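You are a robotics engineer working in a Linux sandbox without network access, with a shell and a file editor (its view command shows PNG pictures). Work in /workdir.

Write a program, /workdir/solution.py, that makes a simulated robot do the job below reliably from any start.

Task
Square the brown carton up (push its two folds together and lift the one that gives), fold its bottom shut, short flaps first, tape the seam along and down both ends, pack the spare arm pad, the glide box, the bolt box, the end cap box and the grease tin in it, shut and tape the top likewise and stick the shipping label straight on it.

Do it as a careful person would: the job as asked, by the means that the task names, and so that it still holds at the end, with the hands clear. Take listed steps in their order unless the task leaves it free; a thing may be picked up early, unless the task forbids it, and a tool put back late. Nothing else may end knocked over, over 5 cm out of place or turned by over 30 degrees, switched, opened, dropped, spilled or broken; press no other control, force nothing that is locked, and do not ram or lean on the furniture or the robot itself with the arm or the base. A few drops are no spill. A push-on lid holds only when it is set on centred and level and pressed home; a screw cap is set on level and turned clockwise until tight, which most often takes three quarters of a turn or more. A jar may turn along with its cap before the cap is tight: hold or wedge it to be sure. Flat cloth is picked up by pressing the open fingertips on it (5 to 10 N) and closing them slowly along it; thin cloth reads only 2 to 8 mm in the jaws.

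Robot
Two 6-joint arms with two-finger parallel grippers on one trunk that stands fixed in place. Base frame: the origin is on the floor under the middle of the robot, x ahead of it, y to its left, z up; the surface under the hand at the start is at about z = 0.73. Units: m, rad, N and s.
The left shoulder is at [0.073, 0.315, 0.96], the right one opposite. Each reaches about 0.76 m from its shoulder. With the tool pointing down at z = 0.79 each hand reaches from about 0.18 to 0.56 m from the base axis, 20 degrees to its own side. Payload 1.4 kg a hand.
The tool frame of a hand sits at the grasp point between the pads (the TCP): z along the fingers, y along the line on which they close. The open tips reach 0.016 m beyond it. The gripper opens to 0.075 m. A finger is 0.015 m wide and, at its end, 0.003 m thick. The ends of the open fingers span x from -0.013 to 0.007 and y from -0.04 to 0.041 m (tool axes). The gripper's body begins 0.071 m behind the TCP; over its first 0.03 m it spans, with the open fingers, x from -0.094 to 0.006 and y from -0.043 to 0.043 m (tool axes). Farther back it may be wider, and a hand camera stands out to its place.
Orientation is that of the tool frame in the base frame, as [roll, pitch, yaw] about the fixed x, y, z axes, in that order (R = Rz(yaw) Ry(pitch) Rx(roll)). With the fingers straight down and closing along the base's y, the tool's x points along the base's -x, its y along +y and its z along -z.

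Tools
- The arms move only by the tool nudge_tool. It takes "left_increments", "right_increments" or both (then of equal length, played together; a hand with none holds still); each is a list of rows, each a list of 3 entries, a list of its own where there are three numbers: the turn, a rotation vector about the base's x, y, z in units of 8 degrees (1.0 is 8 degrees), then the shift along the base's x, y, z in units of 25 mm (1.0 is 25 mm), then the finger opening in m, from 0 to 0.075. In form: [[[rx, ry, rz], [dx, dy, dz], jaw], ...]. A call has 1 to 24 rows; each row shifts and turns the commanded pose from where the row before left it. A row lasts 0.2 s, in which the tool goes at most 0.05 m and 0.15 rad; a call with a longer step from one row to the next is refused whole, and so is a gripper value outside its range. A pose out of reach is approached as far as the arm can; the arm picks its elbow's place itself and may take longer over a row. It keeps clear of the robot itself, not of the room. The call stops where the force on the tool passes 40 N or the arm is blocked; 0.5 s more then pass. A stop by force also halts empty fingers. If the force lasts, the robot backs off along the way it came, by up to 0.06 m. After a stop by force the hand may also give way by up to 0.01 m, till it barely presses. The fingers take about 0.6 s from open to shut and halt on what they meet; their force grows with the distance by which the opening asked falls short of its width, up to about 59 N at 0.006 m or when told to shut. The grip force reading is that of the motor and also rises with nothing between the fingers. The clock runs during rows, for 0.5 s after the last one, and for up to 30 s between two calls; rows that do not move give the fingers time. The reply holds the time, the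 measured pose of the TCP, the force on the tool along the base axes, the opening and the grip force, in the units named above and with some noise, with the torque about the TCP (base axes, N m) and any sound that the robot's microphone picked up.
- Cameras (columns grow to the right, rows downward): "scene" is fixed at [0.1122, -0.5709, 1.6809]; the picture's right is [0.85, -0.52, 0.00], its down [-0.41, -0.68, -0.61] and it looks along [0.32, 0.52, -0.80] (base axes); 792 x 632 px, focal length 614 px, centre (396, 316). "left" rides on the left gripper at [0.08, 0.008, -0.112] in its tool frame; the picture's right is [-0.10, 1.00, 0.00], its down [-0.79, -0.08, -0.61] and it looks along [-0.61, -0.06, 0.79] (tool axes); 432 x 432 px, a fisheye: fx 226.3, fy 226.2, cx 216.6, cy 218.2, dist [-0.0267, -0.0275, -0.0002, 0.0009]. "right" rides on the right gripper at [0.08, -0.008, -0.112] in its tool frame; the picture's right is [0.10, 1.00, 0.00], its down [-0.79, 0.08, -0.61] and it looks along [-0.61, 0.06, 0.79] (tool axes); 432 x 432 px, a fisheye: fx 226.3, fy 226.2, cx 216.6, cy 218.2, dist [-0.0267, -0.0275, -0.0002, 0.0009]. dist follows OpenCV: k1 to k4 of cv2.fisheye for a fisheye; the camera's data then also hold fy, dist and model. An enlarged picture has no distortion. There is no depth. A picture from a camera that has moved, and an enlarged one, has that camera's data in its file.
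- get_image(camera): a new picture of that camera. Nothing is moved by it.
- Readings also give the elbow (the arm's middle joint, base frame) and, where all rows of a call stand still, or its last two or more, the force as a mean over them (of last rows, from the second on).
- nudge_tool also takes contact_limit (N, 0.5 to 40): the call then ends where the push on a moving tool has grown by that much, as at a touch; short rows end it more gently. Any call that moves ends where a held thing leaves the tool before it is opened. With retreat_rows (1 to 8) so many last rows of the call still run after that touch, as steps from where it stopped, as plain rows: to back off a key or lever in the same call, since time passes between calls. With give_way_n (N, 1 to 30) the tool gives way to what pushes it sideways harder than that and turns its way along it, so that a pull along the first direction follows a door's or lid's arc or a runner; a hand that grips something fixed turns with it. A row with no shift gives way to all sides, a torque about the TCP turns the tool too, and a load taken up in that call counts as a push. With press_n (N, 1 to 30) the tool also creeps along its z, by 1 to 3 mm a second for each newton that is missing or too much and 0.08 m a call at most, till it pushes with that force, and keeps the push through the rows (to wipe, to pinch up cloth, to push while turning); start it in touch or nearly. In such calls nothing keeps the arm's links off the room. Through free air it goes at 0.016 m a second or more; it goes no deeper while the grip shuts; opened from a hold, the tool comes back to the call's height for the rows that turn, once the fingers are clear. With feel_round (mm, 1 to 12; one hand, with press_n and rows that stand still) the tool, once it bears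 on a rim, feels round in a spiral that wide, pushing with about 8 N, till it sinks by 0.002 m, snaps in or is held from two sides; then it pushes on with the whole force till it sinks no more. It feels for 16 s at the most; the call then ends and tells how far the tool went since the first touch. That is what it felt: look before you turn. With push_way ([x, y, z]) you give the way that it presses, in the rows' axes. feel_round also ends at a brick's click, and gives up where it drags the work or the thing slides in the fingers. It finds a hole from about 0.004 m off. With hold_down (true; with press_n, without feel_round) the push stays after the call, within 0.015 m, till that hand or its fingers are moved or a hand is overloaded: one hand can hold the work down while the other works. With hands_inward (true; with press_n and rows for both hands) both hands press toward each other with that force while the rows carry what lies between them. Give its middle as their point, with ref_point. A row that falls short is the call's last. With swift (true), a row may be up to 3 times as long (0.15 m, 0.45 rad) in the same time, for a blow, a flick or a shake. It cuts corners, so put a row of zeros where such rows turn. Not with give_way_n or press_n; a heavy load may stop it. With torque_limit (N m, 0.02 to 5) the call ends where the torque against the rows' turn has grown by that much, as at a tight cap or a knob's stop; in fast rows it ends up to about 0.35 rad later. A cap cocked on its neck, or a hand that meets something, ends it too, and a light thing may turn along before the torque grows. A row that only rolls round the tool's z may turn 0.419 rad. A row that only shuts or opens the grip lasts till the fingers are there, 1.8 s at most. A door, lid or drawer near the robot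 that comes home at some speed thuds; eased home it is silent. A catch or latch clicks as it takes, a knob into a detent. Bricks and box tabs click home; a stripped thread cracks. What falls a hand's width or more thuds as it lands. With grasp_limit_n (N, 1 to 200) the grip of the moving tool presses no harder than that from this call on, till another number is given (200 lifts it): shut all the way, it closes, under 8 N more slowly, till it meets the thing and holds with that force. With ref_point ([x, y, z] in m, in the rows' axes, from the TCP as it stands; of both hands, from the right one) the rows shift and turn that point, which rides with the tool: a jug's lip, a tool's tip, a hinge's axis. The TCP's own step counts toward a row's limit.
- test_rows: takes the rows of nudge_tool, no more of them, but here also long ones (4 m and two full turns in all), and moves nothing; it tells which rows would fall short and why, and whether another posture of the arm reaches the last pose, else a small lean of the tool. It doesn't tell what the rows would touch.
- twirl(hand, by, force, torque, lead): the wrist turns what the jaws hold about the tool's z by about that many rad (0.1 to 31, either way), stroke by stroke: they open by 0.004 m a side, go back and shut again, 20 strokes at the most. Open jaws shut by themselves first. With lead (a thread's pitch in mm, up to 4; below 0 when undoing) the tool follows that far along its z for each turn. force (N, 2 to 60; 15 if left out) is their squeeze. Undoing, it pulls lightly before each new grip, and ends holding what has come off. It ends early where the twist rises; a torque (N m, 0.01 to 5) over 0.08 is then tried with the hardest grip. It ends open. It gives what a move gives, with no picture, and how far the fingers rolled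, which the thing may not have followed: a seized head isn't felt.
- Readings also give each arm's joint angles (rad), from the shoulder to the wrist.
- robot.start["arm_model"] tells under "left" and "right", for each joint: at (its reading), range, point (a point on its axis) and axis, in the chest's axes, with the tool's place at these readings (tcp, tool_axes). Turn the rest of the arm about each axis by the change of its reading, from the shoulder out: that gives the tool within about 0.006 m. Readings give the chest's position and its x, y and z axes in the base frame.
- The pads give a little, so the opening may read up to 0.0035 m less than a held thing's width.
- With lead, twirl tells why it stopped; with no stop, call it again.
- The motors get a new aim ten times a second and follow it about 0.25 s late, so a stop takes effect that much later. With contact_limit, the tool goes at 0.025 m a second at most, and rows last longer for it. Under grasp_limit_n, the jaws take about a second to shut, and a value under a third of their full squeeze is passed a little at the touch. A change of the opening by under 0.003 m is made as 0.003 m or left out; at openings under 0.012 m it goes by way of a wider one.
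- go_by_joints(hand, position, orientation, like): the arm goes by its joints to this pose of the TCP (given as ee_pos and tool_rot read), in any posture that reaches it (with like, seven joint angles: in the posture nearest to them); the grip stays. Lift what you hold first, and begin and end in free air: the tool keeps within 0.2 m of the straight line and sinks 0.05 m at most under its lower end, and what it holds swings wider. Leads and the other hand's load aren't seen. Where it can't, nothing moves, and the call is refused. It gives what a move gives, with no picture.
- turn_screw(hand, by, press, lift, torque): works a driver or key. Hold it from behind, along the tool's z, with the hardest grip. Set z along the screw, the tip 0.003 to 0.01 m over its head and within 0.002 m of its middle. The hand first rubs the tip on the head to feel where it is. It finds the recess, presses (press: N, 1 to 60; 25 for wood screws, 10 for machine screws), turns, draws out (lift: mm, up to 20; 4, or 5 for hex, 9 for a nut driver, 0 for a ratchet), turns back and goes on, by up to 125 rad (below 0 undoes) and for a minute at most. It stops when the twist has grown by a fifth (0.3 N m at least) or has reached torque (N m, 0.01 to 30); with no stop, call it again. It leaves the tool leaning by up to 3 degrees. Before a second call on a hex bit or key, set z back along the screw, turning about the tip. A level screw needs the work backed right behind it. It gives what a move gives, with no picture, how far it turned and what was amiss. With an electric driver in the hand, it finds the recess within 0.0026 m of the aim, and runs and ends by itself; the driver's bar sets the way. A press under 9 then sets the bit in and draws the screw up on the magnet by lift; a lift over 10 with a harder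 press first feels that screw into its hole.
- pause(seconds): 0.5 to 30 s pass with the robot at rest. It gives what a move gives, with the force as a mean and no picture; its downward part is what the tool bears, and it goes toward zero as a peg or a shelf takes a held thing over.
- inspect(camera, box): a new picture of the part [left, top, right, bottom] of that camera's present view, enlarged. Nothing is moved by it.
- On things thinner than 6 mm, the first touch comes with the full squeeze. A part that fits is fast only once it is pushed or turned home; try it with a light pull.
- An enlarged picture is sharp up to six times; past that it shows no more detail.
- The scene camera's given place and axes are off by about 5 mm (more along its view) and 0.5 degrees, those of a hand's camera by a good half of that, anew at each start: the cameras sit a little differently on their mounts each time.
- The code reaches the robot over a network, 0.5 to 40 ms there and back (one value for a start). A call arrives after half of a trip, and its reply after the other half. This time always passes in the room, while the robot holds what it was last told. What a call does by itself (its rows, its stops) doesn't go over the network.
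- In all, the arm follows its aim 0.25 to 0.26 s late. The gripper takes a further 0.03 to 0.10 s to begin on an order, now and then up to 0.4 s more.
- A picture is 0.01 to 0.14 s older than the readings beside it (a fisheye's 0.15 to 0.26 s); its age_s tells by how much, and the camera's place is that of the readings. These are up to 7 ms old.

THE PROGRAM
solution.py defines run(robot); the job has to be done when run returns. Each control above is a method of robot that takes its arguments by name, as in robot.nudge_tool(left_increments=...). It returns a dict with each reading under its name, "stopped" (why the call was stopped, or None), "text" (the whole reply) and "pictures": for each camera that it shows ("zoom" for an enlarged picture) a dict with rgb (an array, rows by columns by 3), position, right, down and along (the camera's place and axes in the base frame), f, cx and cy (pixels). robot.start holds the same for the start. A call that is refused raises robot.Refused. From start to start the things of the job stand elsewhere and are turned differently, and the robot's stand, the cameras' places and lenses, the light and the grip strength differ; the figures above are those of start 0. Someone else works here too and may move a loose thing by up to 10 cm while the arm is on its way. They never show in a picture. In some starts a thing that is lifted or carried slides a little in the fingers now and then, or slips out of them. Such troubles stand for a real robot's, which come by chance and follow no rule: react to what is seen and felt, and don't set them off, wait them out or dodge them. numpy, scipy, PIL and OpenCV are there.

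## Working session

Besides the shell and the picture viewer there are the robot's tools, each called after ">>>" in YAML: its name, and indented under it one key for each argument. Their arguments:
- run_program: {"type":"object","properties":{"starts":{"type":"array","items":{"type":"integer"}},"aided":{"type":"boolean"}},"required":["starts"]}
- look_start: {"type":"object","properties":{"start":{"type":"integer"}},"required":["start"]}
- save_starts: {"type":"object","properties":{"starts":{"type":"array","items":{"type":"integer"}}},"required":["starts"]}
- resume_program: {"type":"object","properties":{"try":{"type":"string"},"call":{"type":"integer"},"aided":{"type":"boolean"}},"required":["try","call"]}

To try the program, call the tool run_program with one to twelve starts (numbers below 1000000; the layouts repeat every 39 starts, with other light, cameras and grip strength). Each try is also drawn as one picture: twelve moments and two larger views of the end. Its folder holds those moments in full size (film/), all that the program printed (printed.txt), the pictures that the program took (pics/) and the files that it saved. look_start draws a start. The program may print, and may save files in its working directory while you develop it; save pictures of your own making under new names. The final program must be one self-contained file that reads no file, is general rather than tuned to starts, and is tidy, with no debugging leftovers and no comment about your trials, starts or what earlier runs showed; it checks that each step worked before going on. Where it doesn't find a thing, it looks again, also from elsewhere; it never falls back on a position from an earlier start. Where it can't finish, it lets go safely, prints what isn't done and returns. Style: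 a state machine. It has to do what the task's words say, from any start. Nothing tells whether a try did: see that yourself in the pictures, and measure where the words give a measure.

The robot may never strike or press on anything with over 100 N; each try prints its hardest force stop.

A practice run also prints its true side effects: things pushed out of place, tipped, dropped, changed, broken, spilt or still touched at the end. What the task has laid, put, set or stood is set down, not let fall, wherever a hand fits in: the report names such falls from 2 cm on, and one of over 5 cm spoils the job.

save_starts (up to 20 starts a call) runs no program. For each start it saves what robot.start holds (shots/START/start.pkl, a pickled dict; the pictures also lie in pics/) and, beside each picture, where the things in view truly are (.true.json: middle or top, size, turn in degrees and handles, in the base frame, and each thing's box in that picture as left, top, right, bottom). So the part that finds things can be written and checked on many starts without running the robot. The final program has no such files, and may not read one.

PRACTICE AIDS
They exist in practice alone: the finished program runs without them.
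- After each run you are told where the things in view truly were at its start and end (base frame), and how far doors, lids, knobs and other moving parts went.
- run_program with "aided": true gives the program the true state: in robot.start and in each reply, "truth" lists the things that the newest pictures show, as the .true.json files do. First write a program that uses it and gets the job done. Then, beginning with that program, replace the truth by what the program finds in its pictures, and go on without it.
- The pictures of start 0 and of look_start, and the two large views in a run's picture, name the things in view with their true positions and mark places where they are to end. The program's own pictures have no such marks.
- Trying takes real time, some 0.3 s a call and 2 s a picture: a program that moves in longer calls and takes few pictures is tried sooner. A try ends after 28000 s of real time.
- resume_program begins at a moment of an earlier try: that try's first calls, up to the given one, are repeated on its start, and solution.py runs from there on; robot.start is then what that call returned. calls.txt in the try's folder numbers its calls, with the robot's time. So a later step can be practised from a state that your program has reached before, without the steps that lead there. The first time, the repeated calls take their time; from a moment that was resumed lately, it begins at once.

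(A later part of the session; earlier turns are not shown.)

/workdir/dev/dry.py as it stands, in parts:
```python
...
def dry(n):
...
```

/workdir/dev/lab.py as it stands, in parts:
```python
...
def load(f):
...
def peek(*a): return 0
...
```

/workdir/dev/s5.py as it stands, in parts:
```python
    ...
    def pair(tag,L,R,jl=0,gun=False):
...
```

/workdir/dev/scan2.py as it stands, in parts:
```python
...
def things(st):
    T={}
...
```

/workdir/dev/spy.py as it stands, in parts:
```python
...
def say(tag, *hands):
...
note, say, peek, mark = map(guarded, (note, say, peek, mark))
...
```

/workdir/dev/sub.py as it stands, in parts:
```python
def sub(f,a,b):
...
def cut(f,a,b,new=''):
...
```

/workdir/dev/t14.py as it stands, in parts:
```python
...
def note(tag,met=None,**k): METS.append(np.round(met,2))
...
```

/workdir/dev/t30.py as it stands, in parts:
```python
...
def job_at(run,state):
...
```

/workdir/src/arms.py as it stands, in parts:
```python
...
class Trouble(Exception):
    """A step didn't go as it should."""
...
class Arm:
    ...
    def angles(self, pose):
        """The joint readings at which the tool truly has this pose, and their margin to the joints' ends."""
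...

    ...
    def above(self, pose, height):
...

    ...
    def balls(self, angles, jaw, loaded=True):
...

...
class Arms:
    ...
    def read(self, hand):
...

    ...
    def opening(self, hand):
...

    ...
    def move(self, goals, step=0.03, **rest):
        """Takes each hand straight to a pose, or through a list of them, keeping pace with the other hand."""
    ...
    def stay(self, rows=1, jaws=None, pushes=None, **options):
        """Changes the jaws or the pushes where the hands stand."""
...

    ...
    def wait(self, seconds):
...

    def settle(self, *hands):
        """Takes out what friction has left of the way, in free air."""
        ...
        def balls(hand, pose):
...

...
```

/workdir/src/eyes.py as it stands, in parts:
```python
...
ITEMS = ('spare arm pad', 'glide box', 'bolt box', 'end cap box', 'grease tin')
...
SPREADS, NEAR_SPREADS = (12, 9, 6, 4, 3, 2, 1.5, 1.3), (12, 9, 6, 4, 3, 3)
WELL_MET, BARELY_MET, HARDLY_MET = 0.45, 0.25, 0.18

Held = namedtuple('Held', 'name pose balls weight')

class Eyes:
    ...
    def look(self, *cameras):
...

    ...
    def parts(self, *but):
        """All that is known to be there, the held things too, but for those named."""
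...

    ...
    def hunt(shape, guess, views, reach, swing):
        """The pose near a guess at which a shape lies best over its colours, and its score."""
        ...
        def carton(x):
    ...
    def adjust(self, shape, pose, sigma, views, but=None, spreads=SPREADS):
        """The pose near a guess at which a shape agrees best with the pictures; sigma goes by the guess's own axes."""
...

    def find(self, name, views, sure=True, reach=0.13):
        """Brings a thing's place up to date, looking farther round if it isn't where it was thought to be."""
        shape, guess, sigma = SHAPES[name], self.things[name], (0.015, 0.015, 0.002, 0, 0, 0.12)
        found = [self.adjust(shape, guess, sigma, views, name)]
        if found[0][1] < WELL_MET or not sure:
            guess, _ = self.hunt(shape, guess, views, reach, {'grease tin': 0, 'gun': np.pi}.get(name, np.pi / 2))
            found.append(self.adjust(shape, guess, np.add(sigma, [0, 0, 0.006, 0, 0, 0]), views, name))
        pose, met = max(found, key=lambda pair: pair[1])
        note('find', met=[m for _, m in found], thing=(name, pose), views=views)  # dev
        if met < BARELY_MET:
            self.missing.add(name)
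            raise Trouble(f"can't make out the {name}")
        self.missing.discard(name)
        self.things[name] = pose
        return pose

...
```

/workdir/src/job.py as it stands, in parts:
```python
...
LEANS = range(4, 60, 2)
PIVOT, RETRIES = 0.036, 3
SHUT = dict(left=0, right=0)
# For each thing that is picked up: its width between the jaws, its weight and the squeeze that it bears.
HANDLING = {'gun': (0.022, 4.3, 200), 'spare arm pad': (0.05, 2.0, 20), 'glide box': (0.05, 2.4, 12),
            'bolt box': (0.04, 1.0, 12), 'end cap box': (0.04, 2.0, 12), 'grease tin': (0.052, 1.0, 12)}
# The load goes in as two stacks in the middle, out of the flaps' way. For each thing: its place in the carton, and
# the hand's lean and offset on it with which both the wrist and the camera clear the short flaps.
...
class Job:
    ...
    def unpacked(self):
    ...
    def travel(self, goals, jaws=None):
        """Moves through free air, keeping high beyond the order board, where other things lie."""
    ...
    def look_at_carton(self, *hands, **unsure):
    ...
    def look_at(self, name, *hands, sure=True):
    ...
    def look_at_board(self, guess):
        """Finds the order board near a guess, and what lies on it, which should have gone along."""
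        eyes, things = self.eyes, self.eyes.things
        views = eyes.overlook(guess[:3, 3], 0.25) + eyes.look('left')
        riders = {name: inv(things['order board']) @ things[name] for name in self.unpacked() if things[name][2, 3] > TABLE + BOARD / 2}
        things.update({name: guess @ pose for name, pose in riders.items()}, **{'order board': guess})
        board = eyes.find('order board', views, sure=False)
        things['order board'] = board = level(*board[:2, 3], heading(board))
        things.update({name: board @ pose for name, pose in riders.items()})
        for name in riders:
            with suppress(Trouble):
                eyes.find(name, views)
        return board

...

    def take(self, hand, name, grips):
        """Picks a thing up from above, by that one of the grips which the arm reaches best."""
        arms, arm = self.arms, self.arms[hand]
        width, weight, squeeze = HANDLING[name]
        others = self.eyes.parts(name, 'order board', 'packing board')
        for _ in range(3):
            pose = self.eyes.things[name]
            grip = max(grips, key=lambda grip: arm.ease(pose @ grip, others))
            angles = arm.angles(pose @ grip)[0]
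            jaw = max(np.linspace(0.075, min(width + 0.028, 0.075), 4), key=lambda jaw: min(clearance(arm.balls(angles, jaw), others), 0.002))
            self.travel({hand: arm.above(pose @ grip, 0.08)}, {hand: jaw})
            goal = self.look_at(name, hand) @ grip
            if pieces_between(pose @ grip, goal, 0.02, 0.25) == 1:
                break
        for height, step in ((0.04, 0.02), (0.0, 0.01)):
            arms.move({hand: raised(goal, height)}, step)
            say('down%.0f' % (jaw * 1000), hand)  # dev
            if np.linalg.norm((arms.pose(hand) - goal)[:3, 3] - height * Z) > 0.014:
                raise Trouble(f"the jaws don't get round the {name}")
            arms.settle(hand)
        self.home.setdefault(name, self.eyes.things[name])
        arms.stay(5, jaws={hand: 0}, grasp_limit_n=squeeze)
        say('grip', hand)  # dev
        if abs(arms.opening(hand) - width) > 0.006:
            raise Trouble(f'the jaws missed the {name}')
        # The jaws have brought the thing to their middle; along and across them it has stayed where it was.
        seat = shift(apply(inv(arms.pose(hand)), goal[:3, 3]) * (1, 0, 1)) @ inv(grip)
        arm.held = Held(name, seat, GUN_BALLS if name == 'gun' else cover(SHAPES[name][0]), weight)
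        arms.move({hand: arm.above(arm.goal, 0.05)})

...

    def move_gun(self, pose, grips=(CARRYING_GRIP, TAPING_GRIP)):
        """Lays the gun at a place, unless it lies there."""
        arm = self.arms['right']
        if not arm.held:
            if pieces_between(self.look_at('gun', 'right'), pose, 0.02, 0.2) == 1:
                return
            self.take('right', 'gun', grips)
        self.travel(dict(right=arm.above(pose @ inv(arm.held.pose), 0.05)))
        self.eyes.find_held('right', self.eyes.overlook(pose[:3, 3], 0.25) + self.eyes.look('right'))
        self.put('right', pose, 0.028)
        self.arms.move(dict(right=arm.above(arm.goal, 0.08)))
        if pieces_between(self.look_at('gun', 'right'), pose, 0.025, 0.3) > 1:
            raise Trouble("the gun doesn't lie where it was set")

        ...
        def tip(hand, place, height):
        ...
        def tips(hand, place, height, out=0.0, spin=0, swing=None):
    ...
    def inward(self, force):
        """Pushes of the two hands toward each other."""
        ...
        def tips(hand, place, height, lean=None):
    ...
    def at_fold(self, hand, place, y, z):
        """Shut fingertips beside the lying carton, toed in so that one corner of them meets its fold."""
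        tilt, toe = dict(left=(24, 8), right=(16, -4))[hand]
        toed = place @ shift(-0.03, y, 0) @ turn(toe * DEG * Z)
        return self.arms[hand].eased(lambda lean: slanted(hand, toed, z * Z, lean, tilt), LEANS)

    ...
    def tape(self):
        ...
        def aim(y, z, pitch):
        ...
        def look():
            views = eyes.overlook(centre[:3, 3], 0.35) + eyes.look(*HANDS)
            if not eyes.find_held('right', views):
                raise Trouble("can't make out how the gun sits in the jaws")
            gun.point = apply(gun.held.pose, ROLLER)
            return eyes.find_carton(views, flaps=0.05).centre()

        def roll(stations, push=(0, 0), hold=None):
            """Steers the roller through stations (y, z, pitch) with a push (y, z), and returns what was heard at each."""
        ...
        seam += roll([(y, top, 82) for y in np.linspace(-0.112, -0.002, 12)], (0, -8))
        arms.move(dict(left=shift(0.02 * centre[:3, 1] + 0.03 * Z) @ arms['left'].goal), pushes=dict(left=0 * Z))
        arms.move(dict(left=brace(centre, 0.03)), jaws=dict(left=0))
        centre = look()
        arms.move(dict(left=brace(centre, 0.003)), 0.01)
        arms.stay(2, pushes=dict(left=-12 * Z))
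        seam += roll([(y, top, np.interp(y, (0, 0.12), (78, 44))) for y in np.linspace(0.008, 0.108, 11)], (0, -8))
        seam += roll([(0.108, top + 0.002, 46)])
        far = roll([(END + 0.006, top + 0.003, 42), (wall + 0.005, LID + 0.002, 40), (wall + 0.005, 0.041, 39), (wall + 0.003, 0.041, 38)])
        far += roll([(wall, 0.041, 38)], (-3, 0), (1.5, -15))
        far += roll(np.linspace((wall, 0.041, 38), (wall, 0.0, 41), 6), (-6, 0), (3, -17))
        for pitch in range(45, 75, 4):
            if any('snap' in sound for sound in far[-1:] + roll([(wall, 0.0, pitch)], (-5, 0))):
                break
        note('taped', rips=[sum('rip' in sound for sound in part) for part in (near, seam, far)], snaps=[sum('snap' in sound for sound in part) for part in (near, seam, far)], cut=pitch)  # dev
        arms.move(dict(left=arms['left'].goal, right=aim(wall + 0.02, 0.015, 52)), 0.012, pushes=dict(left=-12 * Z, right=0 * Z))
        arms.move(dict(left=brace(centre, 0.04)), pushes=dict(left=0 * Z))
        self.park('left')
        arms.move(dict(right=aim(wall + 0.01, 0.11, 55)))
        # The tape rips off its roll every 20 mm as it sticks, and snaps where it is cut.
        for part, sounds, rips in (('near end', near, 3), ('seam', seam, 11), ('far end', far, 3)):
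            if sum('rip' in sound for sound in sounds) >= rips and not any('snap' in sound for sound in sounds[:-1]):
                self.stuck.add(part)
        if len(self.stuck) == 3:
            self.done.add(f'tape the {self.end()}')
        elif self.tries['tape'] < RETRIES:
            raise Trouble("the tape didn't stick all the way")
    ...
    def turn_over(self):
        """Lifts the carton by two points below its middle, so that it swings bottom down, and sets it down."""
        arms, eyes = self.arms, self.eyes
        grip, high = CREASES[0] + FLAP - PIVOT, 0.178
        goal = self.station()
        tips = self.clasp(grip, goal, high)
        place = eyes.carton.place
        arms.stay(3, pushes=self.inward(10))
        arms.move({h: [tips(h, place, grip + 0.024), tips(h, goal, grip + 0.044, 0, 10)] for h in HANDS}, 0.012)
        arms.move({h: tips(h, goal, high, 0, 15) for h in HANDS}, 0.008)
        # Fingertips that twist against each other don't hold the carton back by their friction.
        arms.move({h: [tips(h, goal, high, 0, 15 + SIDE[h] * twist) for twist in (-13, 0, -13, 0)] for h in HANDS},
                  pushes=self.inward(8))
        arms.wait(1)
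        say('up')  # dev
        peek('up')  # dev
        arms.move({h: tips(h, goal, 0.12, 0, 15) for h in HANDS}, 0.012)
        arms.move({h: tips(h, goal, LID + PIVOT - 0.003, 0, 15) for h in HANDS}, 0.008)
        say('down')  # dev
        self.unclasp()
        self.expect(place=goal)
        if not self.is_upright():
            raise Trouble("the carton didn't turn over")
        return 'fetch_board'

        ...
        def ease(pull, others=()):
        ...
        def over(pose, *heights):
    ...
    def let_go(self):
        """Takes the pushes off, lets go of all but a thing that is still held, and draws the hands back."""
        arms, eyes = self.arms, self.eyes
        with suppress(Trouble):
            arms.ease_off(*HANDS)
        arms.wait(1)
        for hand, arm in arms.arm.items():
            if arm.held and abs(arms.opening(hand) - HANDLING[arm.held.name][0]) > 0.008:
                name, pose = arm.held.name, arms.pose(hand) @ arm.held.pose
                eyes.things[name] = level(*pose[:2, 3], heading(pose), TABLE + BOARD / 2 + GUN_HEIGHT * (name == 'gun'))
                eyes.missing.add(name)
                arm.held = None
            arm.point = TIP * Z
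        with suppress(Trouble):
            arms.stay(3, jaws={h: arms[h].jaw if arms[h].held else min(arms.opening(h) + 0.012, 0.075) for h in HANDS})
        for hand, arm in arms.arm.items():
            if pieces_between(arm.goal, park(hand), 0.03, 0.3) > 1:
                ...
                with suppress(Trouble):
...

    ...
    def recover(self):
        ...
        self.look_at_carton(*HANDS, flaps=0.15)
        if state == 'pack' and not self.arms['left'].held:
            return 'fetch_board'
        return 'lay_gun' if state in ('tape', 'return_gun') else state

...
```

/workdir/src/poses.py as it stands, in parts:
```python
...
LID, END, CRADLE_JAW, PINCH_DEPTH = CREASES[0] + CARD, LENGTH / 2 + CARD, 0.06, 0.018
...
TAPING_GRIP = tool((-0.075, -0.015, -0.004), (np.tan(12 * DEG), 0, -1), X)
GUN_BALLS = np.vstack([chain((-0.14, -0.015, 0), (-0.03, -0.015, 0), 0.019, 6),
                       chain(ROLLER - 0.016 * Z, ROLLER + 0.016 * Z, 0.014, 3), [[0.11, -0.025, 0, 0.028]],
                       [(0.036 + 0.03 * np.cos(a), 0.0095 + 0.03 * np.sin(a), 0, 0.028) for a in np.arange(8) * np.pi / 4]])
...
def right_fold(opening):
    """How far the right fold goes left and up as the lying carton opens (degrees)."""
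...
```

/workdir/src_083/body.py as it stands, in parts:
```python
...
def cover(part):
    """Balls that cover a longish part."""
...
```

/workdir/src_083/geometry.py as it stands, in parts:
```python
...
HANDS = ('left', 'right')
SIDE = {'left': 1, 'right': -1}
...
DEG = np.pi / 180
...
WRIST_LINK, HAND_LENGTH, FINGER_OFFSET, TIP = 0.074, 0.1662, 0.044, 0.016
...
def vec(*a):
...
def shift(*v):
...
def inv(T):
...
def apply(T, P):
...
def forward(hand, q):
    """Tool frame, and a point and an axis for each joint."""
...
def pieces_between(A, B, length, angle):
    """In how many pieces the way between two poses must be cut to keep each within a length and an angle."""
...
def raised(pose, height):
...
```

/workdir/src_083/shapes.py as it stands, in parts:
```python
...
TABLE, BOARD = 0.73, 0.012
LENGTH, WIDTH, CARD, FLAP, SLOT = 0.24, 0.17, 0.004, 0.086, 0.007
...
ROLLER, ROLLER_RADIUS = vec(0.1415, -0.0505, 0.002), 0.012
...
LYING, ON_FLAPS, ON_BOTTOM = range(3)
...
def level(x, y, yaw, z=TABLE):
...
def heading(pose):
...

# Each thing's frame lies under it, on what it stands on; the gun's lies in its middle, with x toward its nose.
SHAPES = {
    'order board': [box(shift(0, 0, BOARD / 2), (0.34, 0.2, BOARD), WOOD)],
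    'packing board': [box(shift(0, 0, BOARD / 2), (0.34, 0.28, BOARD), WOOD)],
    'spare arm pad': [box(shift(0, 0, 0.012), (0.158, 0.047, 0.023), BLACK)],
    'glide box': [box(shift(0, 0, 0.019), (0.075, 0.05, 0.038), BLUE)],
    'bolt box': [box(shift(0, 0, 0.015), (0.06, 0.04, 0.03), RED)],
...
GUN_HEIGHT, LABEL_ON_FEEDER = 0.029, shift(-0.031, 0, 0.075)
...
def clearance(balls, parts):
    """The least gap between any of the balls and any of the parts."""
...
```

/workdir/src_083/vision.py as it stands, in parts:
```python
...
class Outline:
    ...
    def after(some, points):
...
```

View /workdir/view/m.png

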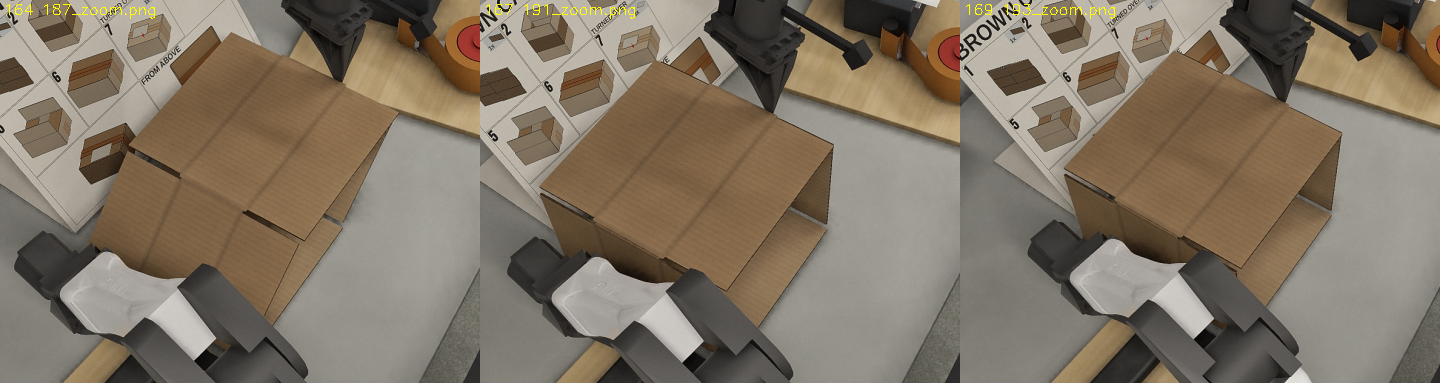

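```bash
cd /workdir && cat > dev/t43.py <<'EOF'
__name__='x'
exec(open('/workdir/dev/t30.py').read())
j=job_at('085_start12','squeeze')
d=pickle.load(open(sorted(glob.glob('/workdir/runs/085_start12/n01[23]*_carton.pkl'))[-1],'rb')); place=d['found'][0]; print(place[:2,3],heading(place)/DEG)
grip=vec(-36.7,-287.5,8.1)/1000; a=j.arms['right']
for o in (2,11,35,50,60,70,80,85):
    T=j.at_fold('right',place,*(grip+right_fold(o))[1:]); q,m=a.angles(T); _,p,ax=forward('right',q)
    J=np.vstack([np.cross(ax,T[:3,3]-p).T,ax.T])
    print(o,T[:3,3],T[:3,2],q,'m %.2f'%m,'sv',np.linalg.svd(J)[1][-1].round(3), 'leaf %.3f'%clearance(a.balls(q,0),j.eyes.leaflet))
EOF
python3 dev/t43.py; dev/g 085_start12 '^16[0-9]' 250 | head -12
```

```text
[ 0.543 -0.009] -4.269251712731128
2 [ 0.49  -0.298  0.753] [ 0.106  0.263 -0.959] [-0.113  0.91   1.441  0.666  0.282  0.048] m 0.83 sv 0.113 leaf 0.129
11 [ 0.49  -0.296  0.78 ] [ 0.106  0.263 -0.959] [-0.107  0.857  1.423  0.735  0.282  0.053] m 0.76 sv 0.112 leaf 0.142
35 [ 0.492 -0.27   0.845] [ 0.106  0.263 -0.959] [-0.049  0.751  1.337  0.911  0.277  0.113] m 0.58 sv 0.105 leaf 0.175
50 [ 0.494 -0.241  0.878] [ 0.106  0.263 -0.959] [0.015 0.72  1.257 1.003 0.27  0.18 ] m 0.49 sv 0.099 leaf 0.193
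60 [ 0.496 -0.217  0.895] [ 0.106  0.263 -0.959] [0.068 0.717 1.195 1.055 0.264 0.234] m 0.44 sv 0.093 leaf 0.202
70 [ 0.498 -0.19   0.907] [ 0.106  0.263 -0.959] [0.125 0.728 1.127 1.097 0.256 0.292] m 0.40 sv 0.087 leaf 0.210
80 [ 0.5   -0.162  0.915] [ 0.106  0.263 -0.959] [0.185 0.754 1.053 1.13  0.247 0.354] m 0.36 sv 0.08 leaf 0.215
85 [ 0.501 -0.147  0.917] [ 0.106  0.263 -0.959] [0.216 0.772 1.014 1.143 0.242 0.384] m 0.35 sv 0.077 leaf 0.216
160    f23 nearer 7.6 T[0.539 -0.091 0.750] a[1.00 -0.05 0.00] b-3 tilt 0 open 11.2 bot 0/0/0/0 F [ -2 -22 -4] [ 2 22 0]
164    gave nearer 20.0 T[0.540 -0.078 0.782] a[1.00 -0.06 0.00] b-3 tilt -0 open 34.4 bot 0/0/0/0 F [ 0 -7 -4] [0 7 0]
167    upright T[0.545 -0.017 0.822] a[1.00 -0.05 -0.01] b-3 tilt -1 open 84.8 bot 0/0/0/0 F [ 0 -2 -4] [ 0 2 -1]
168    ! nudge_tool {'stopped': 'stopped in row 3 (right hand): the force on the tool passed its limit at 40 N (the readings are from after the stop); the commanded pose is now the measured 
169    TROUBLE squeeze stopped in row 3 (right hand): the force on the tool passed its limit at 40 N (the readings are from after the stop); the commanded pose is now the measured one T[0.543 -0.021 0.819] a[1.00 -0.05 0.00] b-3 tilt 0 open 83.2 bot 
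169 == recover t=210
182 carton met [0.70 0.71 0.72 0.26 0.22] at 0.520 -0.025 -13 open 32 flaps -0/1/-1/0 err [ 0.7 1.3 -0.6] -0.4 tilt 0 open 32.9 bot 0/0/1/-1
182 == square_up t=226
186 carton met [0.65] at 0.521 -0.024 -13 open 33 flaps -0/1/-1/-0 err [0.9 2. 0.3] -0.7 tilt 0 open 32.9 bot 1/0/1/-1
196    ninety T[0.521 -0.024 0.820] a[0.98 -0.22 -0.01] b-13 tilt 0 open 88.5 bot 1/0/1/-1 F [ 0 -1 -5] [ 1 2 -3]
201 carton met [0.33 0.35] at 0.539 -0.049 -12 open 88 flaps -0/1/-2/-1 err [ 2.4 2.8 -8.3] -0.1 tilt 4 open 92.9 bot 1/0/1/-1
203    shifted T[0.540 -0.048 0.824] a[0.98 -0.18 0.00] b-10 tilt 3 open 96.8 bot 1/0/1/-1 F [ 0 -3 1] [ 1 3 -7]
```

```bash
cd /workdir && rm -rf src_085 && cp -r src src_085 && cat dev/sub.py && cat > /tmp/e.py <<'EOF'
exec(open('/workdir/dev/sub.py').read())
# turn_over
cut('job',"        # Fingertips that twist against each other don't hold","        say('up')  # dev\n        peek('up')",'''        arms.wait(8)
        if self.tries['turn_over']:
            # Fingertips that twist against each other don't hold the carton back by their friction.
            for twist in (10, 0):
                arms.move({h: tips(h, goal, high, 0, 15 + SIDE[h] * twist) for h in HANDS}, pushes=self.inward(10))
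        if np.linalg.norm(arms.tip('left') - arms.tip('right')) < WIDTH - 0.015:
            raise Trouble('the carton slipped out of the hands')
''')
sub('job',"""        say('up')  # dev
        peek('up')  # dev
        say('up')""","""        say('up')""") if "peek('up')  # dev\n        say('up')" in open('/workdir/src/job.py').read() else 0
EOF
python3 /tmp/e.py; sed -n '/def turn_over/,/def is_upright/p' src/job.py
```

```text
def sub(f,a,b):
    f='/workdir/'+(f if '/' in f else 'src/'+f+'.py'); s=open(f).read(); assert s.count(a)==1,(f,a,s.count(a)); open(f,'w').write(s.replace(a,b))
def cut(f,a,b,new=''):
    f='/workdir/'+(f if '/' in f else 'src/'+f+'.py'); s=open(f).read(); assert s.count(a)==1,(f,a,s.count(a)); i=s.index(a); k=s.index(b,i) if b else len(s); open(f,'w').write(s[:i]+new+s[k:])
    def turn_over(self):
        """Lifts the carton by two points below its middle, so that it swings bottom down, and sets it down."""
        arms, eyes = self.arms, self.eyes
        grip, high = CREASES[0] + FLAP - PIVOT, 0.178
        goal = self.station()
        tips = self.clasp(grip, goal, high)
        place = eyes.carton.place
        arms.stay(3, pushes=self.inward(10))
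        arms.move({h: [tips(h, place, grip + 0.024), tips(h, goal, grip + 0.044, 0, 10)] for h in HANDS}, 0.012)
        arms.move({h: tips(h, goal, high, 0, 15) for h in HANDS}, 0.008)
        arms.wait(8)
        if self.tries['turn_over']:
            # Fingertips that twist against each other don't hold the carton back by their friction.
            for twist in (10, 0):
                arms.move({h: tips(h, goal, high, 0, 15 + SIDE[h] * twist) for h in HANDS}, pushes=self.inward(10))
        if np.linalg.norm(arms.tip('left') - arms.tip('right')) < WIDTH - 0.015:
            raise Trouble('the carton slipped out of the hands')
        say('up')  # dev
        peek('up')  # dev
        arms.move({h: tips(h, goal, 0.12, 0, 15) for h in HANDS}, 0.012)
        arms.move({h: tips(h, goal, LID + PIVOT - 0.003, 0, 15) for h in HANDS}, 0.008)
        say('down')  # dev
        self.unclasp()
        self.expect(place=goal)
        if not self.is_upright():
            raise Trouble("the carton didn't turn over")
        return 'fetch_board'

    def is_upright(self):
```

```bash
cd /workdir && cat > /tmp/e.py <<'EOF'
exec(open('/workdir/dev/sub.py').read())
cut('job',"    def take(self, hand, name, grips):","    def move_gun(",'''    def hover(self, hand, name, grips):
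        """Brings the open jaws close over a thing, and follows it if it is moved meanwhile. Returns the easiest grip."""
        arms, arm = self.arms, self.arms[hand]
        others, least = self.eyes.parts(name, 'order board', 'packing board'), min(HANDLING[name][0][0] + 0.028, 0.075)
        for _ in range(4):
            pose = self.eyes.things[name]
            grip = max(grips, key=lambda grip: arm.ease(pose @ grip, others))
            angles = arm.angles(pose @ grip)[0]
            jaw = max(np.linspace(0.075, least, 4), key=lambda jaw: min(clearance(arm.balls(angles, jaw), others), 0.002))
            self.travel({hand: arm.above(pose @ grip, 0.08)}, {hand: jaw})
            before, pose = pose, self.look_at(name, hand)
            if pieces_between(before, pose, 0.02, 0.25) == 1:
                arms.move({hand: raised(pose @ grip, 0.045 if name == 'gun' else 0.03)}, 0.02)
                arms.settle(hand)
                if pieces_between(pose, self.look_at(name, hand), 0.01, 0.15) == 1:
                    return grip
                arms.move({hand: arm.above(pose @ grip, 0.08)})
        raise Trouble(f"the {name} doesn't stay in one place")

    def take(self, hand, name, grips):
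        """Picks a thing up from above."""
        arms, arm = self.arms, self.arms[hand]
        widths, weight, squeeze = HANDLING[name]
        grip = self.hover(hand, name, grips)
        goal = self.eyes.things[name] @ grip
        arms.move({hand: goal}, 0.01)
        say('down', hand)  # dev
        if (arms.pose(hand) - goal)[2, 3] > 0.007:
            raise Trouble(f"the jaws don't get round the {name}")
        arms.settle(hand)
        self.home.setdefault(name, self.eyes.things[name])
        arms.stay(5, jaws={hand: 0}, grasp_limit_n=squeeze)
        say('grip', hand)  # dev
        if np.abs(np.subtract(widths, arms.opening(hand))).min() > 0.005:
            raise Trouble(f'the jaws missed the {name}')
        # The jaws have brought the thing to their middle; along and across them it has stayed where it was.
        seat = shift(apply(inv(arms.pose(hand)), goal[:3, 3]) * (1, 0, 1)) @ inv(grip)
        arm.held = Held(name, seat, GUN_BALLS if name == 'gun' else cover(SHAPES[name][0]), weight, arms.opening(hand))
        arms.move({hand: arm.above(arm.goal, 0.05)})

    def put(self, hand, pose, wider):
        """Sets down what a hand holds close over its place, and opens the jaws by so much."""
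        arms, arm = self.arms, self.arms[hand]
        held, goal = arm.held, pose @ inv(arm.held.pose)
        arms.move({hand: raised(goal, 0.016)}, 0.018)
        arms.settle(hand)
        arms.move({hand: raised(goal, -0.003)}, 0.006)
        say('set', hand)  # dev
        if (arms.pose(hand) - goal)[2, 3] > 0.016:
            raise Trouble(f'something is in the way of the {held.name}')
        self.eyes.things[held.name], arm.held, arm.point = pose, None, TIP * Z
        arms.stay(3, jaws={hand: held.width + wider})

''')
cut('job',"# For each thing that is picked up:","# The load goes in",'''# For each thing that is picked up: its width between the jaws (a box may have fallen on its side), its weight and
# the squeeze that it bears.
HANDLING = {'gun': ((0.022,), 4.3, 200), 'spare arm pad': ((0.05,), 2.0, 20), 'glide box': ((0.05, 0.038), 2.4, 12),
            'bolt box': ((0.04, 0.03), 1.0, 12), 'end cap box': ((0.04, 0.034), 2.0, 12), 'grease tin': ((0.052,), 1.0, 12)}
''')
sub('job',"abs(arms.opening(hand) - HANDLING[arm.held.name][0]) > 0.008","abs(arms.opening(hand) - arm.held.width) > 0.008")
sub('eyes',"'name pose balls weight'","'name pose balls weight width'")
sub('job',"""            gun.point = apply(gun.held.pose, ROLLER)
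""","""            if inv(gun.held.pose)[2, 3] > TAPING_GRIP[2, 3] + 0.012:
                raise Trouble('the gun has slid in the jaws')
            gun.point = apply(gun.held.pose, ROLLER)
""")
cut('job',"        far = roll([(END + 0.006","        note('taped'",'''        # Hanging past the end, the gun leans out in the play of the wrist.
        wall -= 0.006
        far = roll([(END + 0.006, top + 0.003, 42), (wall + 0.011, LID + 0.002, 40), (wall + 0.009, 0.041, 39), (wall + 0.001, 0.04, 38)])
        far += roll([(wall, 0.04, 38)], (-3, 0), (1.5, -15))
        far += roll(np.linspace((wall, 0.04, 38), (wall, 0.0, 41), 6), (-6, 0), (3, -17))
        for pitch in range(45, 75, 4):
            if any('snap' in sound for sound in far[-1:] + roll([(wall, 0.0, pitch)], (-5, 0))):
                break
''')
sub('job',"right=aim(wall + 0.02, 0.015, 52)","right=aim(wall + 0.026, 0.015, 52)")
sub('job',"arms.move(dict(right=aim(wall + 0.01, 0.11, 55)))","arms.move(dict(right=aim(wall + 0.016, 0.11, 55)))")
sub('job',"toed = place @ shift(-0.03, y, 0)","toed = place @ shift(-0.025, y, 0)")
sub('job',"PIVOT, RETRIES = 0.036, 3","PIVOT, RETRIES = 0.036, 4")
EOF
python3 /tmp/e.py; sed -n '/def pack/,/def return_board/p' src/job.py | tail -16; cat dev/dd; cat dev/dry.py | head -80
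```

```text
        eyes.find_carton(views, flaps=0.05)
        arms.move(dict(left=over(spot() @ inv(arm.held.pose), 0.24, 0.21)))
        arms.settle('left')
        arms.move(dict(left=over(spot() @ inv(arm.held.pose), 0.18, 0.15, 0.125)), 0.018)
        self.put('left', spot(), 0.01)
        arms.move(dict(left=over(arm.goal, 0.125, 0.15, 0.18)), 0.02)
        pose, met = eyes.adjust(SHAPES[name], eyes.things[name], (0.01, 0.01, 0.003, 0, 0, 0.12), eyes.look('left'), name, NEAR_SPREADS)
        note('packed', met=met, thing=(name, pose))  # dev
        arms.move(dict(left=over(arm.goal, 0.23)))
        if met < HARDLY_MET:
            raise Trouble(f"can't see the {name} in the carton")
        eyes.load[name] = inv(eyes.carton.place) @ eyes.things.pop(name)
        self.done.add(f'pack the {name}')
        return 'pack' if self.unpacked() else 'return_board'

    def return_board(self):
#!/bin/bash
export OMP_NUM_THREADS=1 OPENBLAS_NUM_THREADS=1; cd /workdir
echo ${@:-0 1 2 3 4 5 6 7 8 9 10 11 12 13 14 15 16 17 18 19} | tr ' ' '\n' | xargs -P2 -I{} sh -c 'python3 dev/dry.py {} > /tmp/dry_{}.txt 2>&1'
for n in ${@:-0 1 2 3 4 5 6 7 8 9 10 11 12 13 14 15 16 17 18 19}; do grep -v calls /tmp/dry_$n.txt | uniq; done
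"""dry run of job states on a saved layout with a perfect fake robot and perfect eyes; reports reach margins and clearances"""
exec(open('/workdir/dev/layouts.py').read().split("if __name__")[0])
class Ideal:
    class Refused(Exception): pass
    def __init__(s,n): s.start=start_of(n); s.calls=0; s.rows=0; s.width=0.003
    def reply(s):
        r={'stopped':None,'text':''}
        for h in HANDS:
            a=s.arms[h]; T=forward(h,a.angles(a.goal)[0])[0]
            r[h+'_ee_pos']=T[:3,3]; r[h+'_tool_rot']=Rotation.from_matrix(T[:3,:3]).as_euler('xyz'); r[h+'_opening']=max(a.jaw,s.width); r['heard']='rip'; r[h+'_joint angles']=0
        return r
    def nudge_tool(s,**k): s.calls+=1; s.rows+=len(next(iter(k.values()))); return s.reply()
    def pause(s,**k): return s.reply()
    go_by_joints=pause
def fine(jaw):
    zs=np.linspace(0.016,-0.07,12); far=np.interp(-zs,-FINGER[:,0],FINGER[:,1]); th=np.interp(-zs,-FINGER[:,0],FINGER[:,2])
    return np.array([(x,sd*(jaw/2+k*t),z,0) for z,f,t in zip(zs,far,th) for x in np.linspace(f,0.006,4) for sd in(-1,1) for k in(0,1)])
LEAFLETS=pickle.load(open('/workdir/dev/leaflets.pkl','rb')); LEAFLETS.update({0:level(.669,.03,3*DEG),7:level(.661,-.024,8*DEG),10:level(.745,-.155,13*DEG),13:level(.718,-.153,-6*DEG),16:level(.722,-.073,0),11:level(.745,-.12,2*DEG),18:level(.69,-.105,7*DEG)})
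def dry(n):
    C,P,th=layout(n); r=Ideal(n); j=Job(r); r.arms=j.arms; j.eyes.things=dict(P); j.eyes.carton=C
    j.eyes.look=lambda *c:[]; j.eyes.overlook=lambda *a:[]; j.eyes.first_look=j.eyes.find_small_things=j.eyes.find_leaflet=lambda *v:0; j.eyes.leaflet=placed(LEAFLETS[n],LEAFLET); j.eyes.adjust=lambda s,p,*a:(p,0.3); j.eyes.calibrate=lambda *a:1
    def find(views,guesses=None,*a,**k):
        if guesses: j.eyes.carton=guesses[{'squeeze':1,'square_up':2,'fold_long':1}.get(j.state,0)]
        return j.eyes.carton
    j.eyes.tape_on_top=lambda v:False; j.eyes.find_carton=find; j.eyes.find_held=j.eyes.sight_fingertips=lambda *a:1; j.eyes.find_flaps=lambda v,f:j.eyes.carton.flaps[f]/DEG
    def findthing(name,views,*a,**k): r.width=HANDLING.get(name,[0.003])[0]; return j.eyes.things[name]
    j.eyes.find=findthing
    board=j.look_at_board; j.look_at_board=lambda g: board(blend(j.eyes.things['order board'],g,1/0.8))
    for k in('order board','packing board','gun','feeder','label'):
        if k in P: j.eyes.things[k]=slid(P[k],(0,0,-np.pi*np.round(heading(P[k])/np.pi)))
    play=j.arms.play; j.worst={}; j.tag=''
    def watch(paths,jaws=None,*a,**k):
        A=j.arms; n=max(map(len,paths.values())); line=sys._getframe(1)
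        while 'job.py' not in line.f_code.co_filename or line.f_code.co_name in('travel','park','go_to_carton'): line=line.f_back
        around=j.eyes.parts('carton',*[x.held.name for x in A.arm.values() if x.held],*j.ignore,*{'take':[line.f_locals.get('name')],'put':[line.f_locals.get('name')]+(['packing board'] if line.f_locals.get('name')=='gun' else []),'move_gun':['gun'],'pack':list(j.eyes.load)+[line.f_locals.get('name')],'label':['label'],'press_label':['label']}.get(line.f_code.co_name,[]),*(['order board']+list(ITEMS) if j.state.endswith('board') and line.f_code.co_name in('haul','drag') else []))
        for i in range(n):
            T={h:paths[h][min(i,len(paths[h])-1)] if h in paths else A[h].goal for h in HANDS}; q={h:A[h].angles(T[h]) for h in HANDS}
            jw={h:np.atleast_1d((jaws or {}).get(h,A[h].jaw)) for h in HANDS}; jw={h:v[min(i,len(v)-1)] for h,v in jw.items()}
            B={h:A[h].balls(q[h][0],jw[h]) for h in HANDS}; w={}; pts={}
            for h in HANDS:
                w['reach '+h[0]]=q[h][1]; pts[h]=np.vstack([B[h][UPPER_BALLS:ARM_BALLS+len(PALM)],moved(T[h],fine(jw[h])),B[h][ARM_BALLS+len(PALM)+2*len(FINGER_BALLS):]]); w['around '+h[0]]=clearance(pts[h],around); w['leaflet '+h[0]]=clearance(B[h][UPPER_BALLS:],j.eyes.leaflet); w['trunk '+h[0]]=clearance(B[h][UPPER_BALLS:],TRUNK[:1]); w['mast '+h[0]]=clearance(B[h][UPPER_BALLS:],TRUNK[1:])
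                w['table '+h[0]]=clearance(B[h][UPPER_BALLS:ARM_BALLS+len(PALM)],FIXED[2:3]); w['self '+h[0]]=ball_gap(B[h][:UPPER_BALLS],B[h][ARM_BALLS:])
            if j.state=='pack' and not A['left'].held and line.f_code.co_name=='take': w['carton l']=clearance(pts['left'],j.eyes.carton.parts())-0.01
            if sys._getframe(1).f_code.co_name=='follow' and i>1 and j.state not in('survey',):
                for h in paths: w['way '+h[0]]=clearance(B[h][UPPER_BALLS:],j.eyes.carton.parts())-0.006
            w['arms']=ball_gap(B['left'],B['right'])
            for key,v in w.items():
                if v<j.worst.get(key,(9,))[0]:
                    why=''; h={'l':'left','r':'right'}.get(key[-1])
                    if 'reach' in key: d=np.r_[q[h][0]-JOINT_LOW,JOINT_HIGH-q[h][0]]; why=' %s%d'%('-+'[d.argmin()//6],d.argmin()%6) if d.min()<v+1e-6 else ' far'
                    if 'around' in key and v<0.004: b=pts[h]; near=min((k for k in j.eyes.things if any(p.pose is not None and np.allclose(p.pose,placed(j.eyes.things[k],SHAPES[k])[0].pose) for p in around)),key=lambda k:clearance(b,placed(j.eyes.things[k],SHAPES[k]))); why=' '+near[:7]
                    j.worst[key]=(v,line.f_lineno,why)
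        return play(paths,jaws,*a,**k)
    j.arms.play=watch; j.ignore=()
    return j
def report(j,n,state):
    bad={k:v for k,v in j.worst.items() if v[0]<(0.04 if 'reach' in k else 0.03 if 'trunk' in k else 0.004)}; j.worst={}
    if bad: print(n,state,'; '.join('%s %.3f@%d%s'%(k,*v) for k,v in bad.items()))
def go(n,stop=None):
    j=dry(n); st='survey'
    while st and st!=stop:
        j.state=st
        try: nxt=getattr(j,st)()
        except Trouble as t:
            import traceback; print(n,st,'TROUBLE',t,[f.lineno for f in traceback.extract_tb(t.__traceback__) if 'job.py' in f.filename]); return j
        report(j,n,st); st=nxt
        if j.state=='centre' and os.environ.get('V'): print(n,'tube',j.eyes.carton.place[:2,3])
        if j.state=='fetch_board' and os.environ.get('V'): print(n,'fetch_board',j.eyes.carton.place[:2,3],j.eyes.things['order board'][:2,3])
    return j
if __name__=='__main__' and len(sys.argv)>1:
    for n in sys.argv[1:]: j=go(int(n)); print(n,'calls',j.arms.robot.calls,'rows',j.arms.robot.rows)
```

```bash
cd /workdir && cat > /tmp/e.py <<'EOF'
exec(open('/workdir/dev/sub.py').read())
sub('shapes',"# Each thing's frame lies under it",'''def within(base, size, pose):
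    """Whether a pose lies over a rectangle of this size round a base."""
    return (np.abs(apply(inv(base), pose[:3, 3])[:2]) < np.divide(size, 2)).all()


# Each thing's frame lies under it''')
cut('eyes',"    def find(self, name, views","        pose, met = max(found, key=lambda pair: pair[1])\n        note('find'",'''    def on_board(self, board, pose):
        return within(self.things[board], 2 * SHAPES[board][0].half[:2], pose)

    def in_carton(self, pose):
        return self.carton.stance == ON_BOTTOM and within(self.carton.place, (WIDTH, LENGTH), pose)

    def let_down(self, name, pose):
        """A loose thing's pose, lying on the board or the table under it."""
        if name not in ITEMS + ('gun',) or self.in_carton(pose):
            return pose
        support = TABLE + BOARD * any(self.on_board(board, pose) for board in ('order board', 'packing board'))
        return level(*pose[:2, 3], heading(pose), support + GUN_HEIGHT * (name == 'gun'))

    def find(self, name, views, sure=True, reach=0.13):
        """Brings a thing's place up to date, looking farther round if it isn't where it was thought to be."""
        shape, guess, sigma = SHAPES[name], self.let_down(name, self.things[name]), (0.015, 0.015, 0.002, 0, 0, 0.12)
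        found = [self.adjust(shape, guess, sigma, views, name)]
        if found[0][1] < WELL_MET or not sure:
            guess, _ = self.hunt(shape, guess, views, reach, {'grease tin': 0, 'gun': np.pi}.get(name, np.pi / 2))
            found.append(self.adjust(shape, self.let_down(name, guess), sigma, views, name))
''')
sub('job',"for name in self.unpacked() if things[name][2, 3] > TABLE + BOARD / 2}","for name in self.unpacked() if eyes.on_board('order board', things[name])}")
cut('job',"        pose, met = eyes.adjust(SHAPES[name], eyes.things[name], (0.01","    def return_board",'''        inside = eyes.look('left')
        arms.move(dict(left=over(arm.goal, 0.23)))
        pose, met = eyes.adjust(SHAPES[name], eyes.things[name], (0.01, 0.01, 0.003, 0, 0, 0.12), inside, name, NEAR_SPREADS)
        note('packed', met=met, thing=(name, pose))  # dev
        if met < HARDLY_MET:
            pose = inv(eyes.carton.place) @ eyes.things[name]
            eyes.things[name] = self.look_at_carton(*HANDS, flaps=0.1).place @ pose
            if not eyes.in_carton(eyes.find(name, inside + eyes.look('left'))):
                raise Trouble(f"the {name} isn't in the carton")
        return self.count_load('pack')

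    def count_load(self, more):
        """Takes what was seen inside the carton as packed, and names the state for more of that, or the one after."""
        eyes = self.eyes
        for name in self.unpacked():
            if eyes.in_carton(eyes.things[name]):
                eyes.load[name] = inv(eyes.carton.place) @ eyes.things.pop(name)
                self.done.add(f'pack the {name}')
        return more if self.unpacked() else 'return_board'

''')
sub('job',"""        if state == 'pack' and not self.arms['left'].held:
            return 'fetch_board'""","""        if state == 'pack' and not self.arms['left'].held:
            return self.count_load('fetch_board')""")
sub('job',"""                name, pose = arm.held.name, arms.pose(hand) @ arm.held.pose
                eyes.things[name] = level(*pose[:2, 3], heading(pose), TABLE + BOARD / 2 + GUN_HEIGHT * (name == 'gun'))
                eyes.missing.add(name)
""","""                pose = arms.pose(hand) @ arm.held.pose
                eyes.things[arm.held.name] = level(*pose[:2, 3], heading(pose), TABLE + BOARD)
                eyes.missing.add(arm.held.name)
""")
sub('dev/dry.py',"r.width=HANDLING.get(name,[0.003])[0]","r.width=HANDLING.get(name,[[0.003]])[0][0]")
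sub('dev/dry.py',"{'take':[line.f_locals.get('name')],","{'take':[line.f_locals.get('name')],'hover':[line.f_locals.get('name')],")
sub('dev/dry.py',"line.f_code.co_name=='take'","line.f_code.co_name in('take','hover')")
EOF
python3 /tmp/e.py; python3 dev/build.py; time dev/dd 2>&1 | cut -c1-200 | head -90
```

```text
0 turn_gun around r -0.002@192 packing
0 square_up way r -0.002@435
0 stand_up reach l 0.024@489 +3; trunk r 0.026@481
0 fold_long way l 0.003@570; way r 0.003@570
0 lay_gun around r -0.002@192 packing
0 fold_long way l 0.003@570; way r 0.001@570
0 lay_gun around r -0.002@192 packing
0 return_gun around r -0.002@192 packing
1 turn_gun around r -0.002@192 packing
1 square_up way r -0.002@435
1 stand_up reach l 0.009@489 +3
1 fold_long way l 0.003@570; way r 0.003@570
1 lay_gun around r -0.002@192 packing
1 fold_long way l 0.003@570; way r 0.003@570
1 lay_gun around r -0.002@192 packing
1 return_gun around r -0.002@192 packing
2 turn_gun around r -0.002@192 packing
2 squeeze around l -0.005@401 end cap; around r -0.001@372 packing
2 square_up around l -0.004@372 end cap; way r -0.002@435
2 stand_up reach l -0.035@489 +3
2 fold_long way l 0.003@570; way r 0.003@570
2 lay_gun around r -0.002@192 packing
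2 pack carton l 0.004@158
2 fold_long way l 0.003@570; way r 0.003@570
2 lay_gun around r -0.002@192 packing
2 return_gun around r -0.002@192 packing
3 turn_gun around r -0.002@192 packing
3 square_up way r -0.002@435
3 stand_up reach l 0.012@489 +3
3 fold_long way l 0.003@570; way r 0.003@570
3 lay_gun around r -0.002@192 packing
3 fold_long way l 0.003@570; way r 0.003@570
3 lay_gun around r -0.002@192 packing
3 return_gun around r -0.002@192 packing
4 turn_gun around r -0.002@192 packing
4 square_up way r -0.002@435
4 stand_up reach l -0.035@489 +3
4 fold_long way l 0.003@570; way r 0.003@570
4 lay_gun around r -0.002@192 packing
4 fold_long way l 0.003@570; way r 0.003@570
4 lay_gun around r -0.002@192 packing
4 return_gun around r -0.002@192 packing
5 turn_gun around r -0.002@192 packing
5 square_up way r -0.002@435
5 stand_up reach l -0.025@489 +3
5 fold_long way l 0.003@570; way r 0.003@570
5 lay_gun around r -0.002@192 packing
5 fold_long way l 0.003@570; way r 0.003@570
5 lay_gun around r -0.002@192 packing
5 return_gun around r -0.002@192 packing
6 survey trunk l 0.029@319; trunk r 0.029@319
6 turn_gun around r -0.002@192 packing
6 squeeze around l 0.002@419 order b; around r 0.000@372 packing
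6 square_up way r -0.002@435
6 fold_long way l 0.003@570; way r 0.002@570
6 tape mast r 0.003@611
6 lay_gun around r -0.002@192 packing
6 fold_long way l 0.003@570; way r 0.002@570
6 tape trunk r 0.021@611
6 lay_gun around r -0.002@192 packing
6 return_gun around r -0.002@192 packing
7 survey trunk l 0.029@319; around r 0.003@319 gun; trunk r 0.029@319
7 turn_gun around r -0.002@192 packing
7 square_up way r -0.002@435
7 stand_up reach l -0.035@489 +3; trunk l 0.020@479; trunk r 0.018@481
7 fold_long way l 0.003@570; way r 0.003@570
7 tape trunk r 0.023@158
7 lay_gun around r -0.002@192 packing; trunk r 0.029@192
7 turn_over trunk r 0.030@279
7 fold_long way l 0.003@570; way r 0.003@570
7 tape trunk r 0.023@171
7 lay_gun around r -0.002@192 packing; trunk r 0.029@192
7 turn_carton trunk r 0.030@279
7 return_gun around r -0.002@192 packing; trunk r 0.022@206
7 label trunk r 0.029@820
8 turn_gun around r -0.002@192 packing
8 square_up way r -0.002@435
8 stand_up reach l -0.035@489 +3; trunk r 0.028@481
8 fold_long way l 0.003@570; way r 0.003@570
8 lay_gun around r -0.002@192 packing
8 pack carton l 0.003@158
8 fold_long way l 0.003@570; way r 0.003@570
8 lay_gun around r -0.002@192 packing
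8 return_gun around r -0.002@192 packing
9 turn_gun around r -0.002@192 packing
9 squeeze around l -0.001@419 end cap; around r 0.002@372 packing
9 square_up around l 0.000@372 end cap; way r -0.002@435
9 fold_long way l 0.003@570; way r 0.002@570
9 tape mast r 0.003@611
9 lay_gun around r -0.002@192 packing
real	3m14.573s
user	5m53.773s
sys	0m1.673s
```

```bash
cd /workdir && cat > dev/df <<'EOF'
#!/bin/bash
for n in ${@:-0 1 2 3 4 5 6 7 8 9 10 11 12 13 14 15 16 17 18 19}; do grep -v calls /tmp/dry_$n.txt; done | sed -E 's/;? ?around r -0.002@[0-9]+ packing//; s/;? ?way [lr] -?0.00[0-3]@[0-9]+//g; s/;? ?trunk [lr] 0.0[2-9][0-9]@[0-9]+//g; s/;? ?mast r 0.00[2-9]@[0-9]+//;s/;? ?reach l -?0.0[0-3][0-9]@[0-9]+ \+3//' | awk 'NF>2' | uniq | cut -c1-170
EOF
chmod +x dev/df; dev/df
```

```text
2 squeeze around l -0.005@401 end cap; around r -0.001@372 packing
2 square_up around l -0.004@372 end cap
2 pack carton l 0.004@158
6 squeeze around l 0.002@419 order b; around r 0.000@372 packing
7 survey; around r 0.003@319 gun
7 stand_up; trunk r 0.018@481
8 pack carton l 0.003@158
9 squeeze around l -0.001@419 end cap; around r 0.002@372 packing
9 square_up around l 0.000@372 end cap
10 squeeze around l 0.003@419 spare a
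11 squeeze around l 0.003@401 spare a
11 pack carton l 0.002@171
12 survey; around r 0.003@319 gun
12 squeeze around l -0.000@401 order b; around r -0.003@388 packing
12 square_up around l -0.000@372 order b
14 turn_carton reach r 0.005@293 +3
19 squeeze around r -0.005@372 gun
```

```bash
cd /workdir && sed -i 's/toed = place @ shift(-0.025, y, 0)/toed = place @ shift(-0.03, y, 0)/' src/job.py && dev/dd 2 9 12 19 >/dev/null; dev/df 2 9 12 19; sed -i 's/toed = place @ shift(-0.03, y, 0)/toed = place @ shift(-0.025, y, 0)/' src/job.py; cat dev/lab.py | head -30
```

```text
2 squeeze around l -0.005@419 end cap; around r -0.001@372 packing
2 square_up around l -0.004@372 end cap
2 pack carton l 0.004@158
9 squeeze around l -0.002@401 end cap; around r 0.002@372 packing
9 square_up around l -0.000@372 end cap
12 survey; around r 0.003@319 gun
12 squeeze around l -0.001@401 spare a
12 square_up around l -0.001@372 spare a
19 squeeze around r -0.005@372 gun
import sys,os,glob,pickle,json,time
MODULES=('geometry','shapes','body','vision','arms','eyes','poses','job')
for f in MODULES:
    if os.path.exists('/workdir/src/%s.py'%f): exec(compile(open('/workdir/src/%s.py'%f).read(),'/workdir/src/%s.py'%f,'exec'))
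exec(open('/workdir/dev/common.py').read())
def load(f):
    d=pickle.load(open(f,'rb')); d['cam']['rgb']=cv2.imread(f[:-4]+'.png')[:,:,::-1]; return d
def sheet(ims,cols,f='/workdir/view/m.png',scale=1):
    h=max(i.shape[0] for i in ims); w=max(i.shape[1] for i in ims); rows=-(-len(ims)//cols); M=np.zeros((rows*h,cols*w,3),np.uint8)
    for n,i in enumerate(ims): M[n//cols*h:n//cols*h+i.shape[0],n%cols*w:n%cols*w+i.shape[1]]=i
    cv2.imwrite(f,cv2.resize(M,None,fx=scale,fy=scale,interpolation=cv2.INTER_AREA))
def which(d):
    if d['cam'].get('model')!='fisheye': return 'scene'
    return min(HANDS,key=lambda h:np.linalg.norm(vec(*d['cam']['position'])-apply(read_pose(d['last'],h),[0.08,0,-0.112])))
def start_of(n): return pickle.load(open('/workdir/shots/%s/start.pkl'%n,'rb'))
class Fake:
    class Refused(Exception): pass
    def __init__(s,n): s.start=start_of(n)
def note(*a,**k): pass
def peek(*a): return 0
say=true_roller=note
def draw2(v,rgb,parts,others=()):
    im=cv2.resize(np.ascontiguousarray(rgb[...,::-1]),None,fx=2,fy=2,interpolation=cv2.INTER_CUBIC)
    m=cv2.resize(v.free,None,fx=2,fy=2,interpolation=cv2.INTER_NEAREST)==0; im[m]=(im[m]*0.6+(60,0,0)).astype(np.uint8)
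    if parts:
        o=Outline(v.pose[:3,3],v.focal[0],parts,list(others),0.006); px,n=o.lay_on(v,v.pose,parts)
        if len(px):
            off,sure=match(v,px,n,o.sides,1.3)
            for p,a,s in zip(px,off,sure): cv2.circle(im,tuple((2*p+0.5).astype(int).tolist()),2,(0,255,0) if s>.4 and abs(a)<1.5 else (0,0,255),-1)
    return im
```

```bash
cd /workdir && python3 dev/build.py
```

```text
(no output)
```

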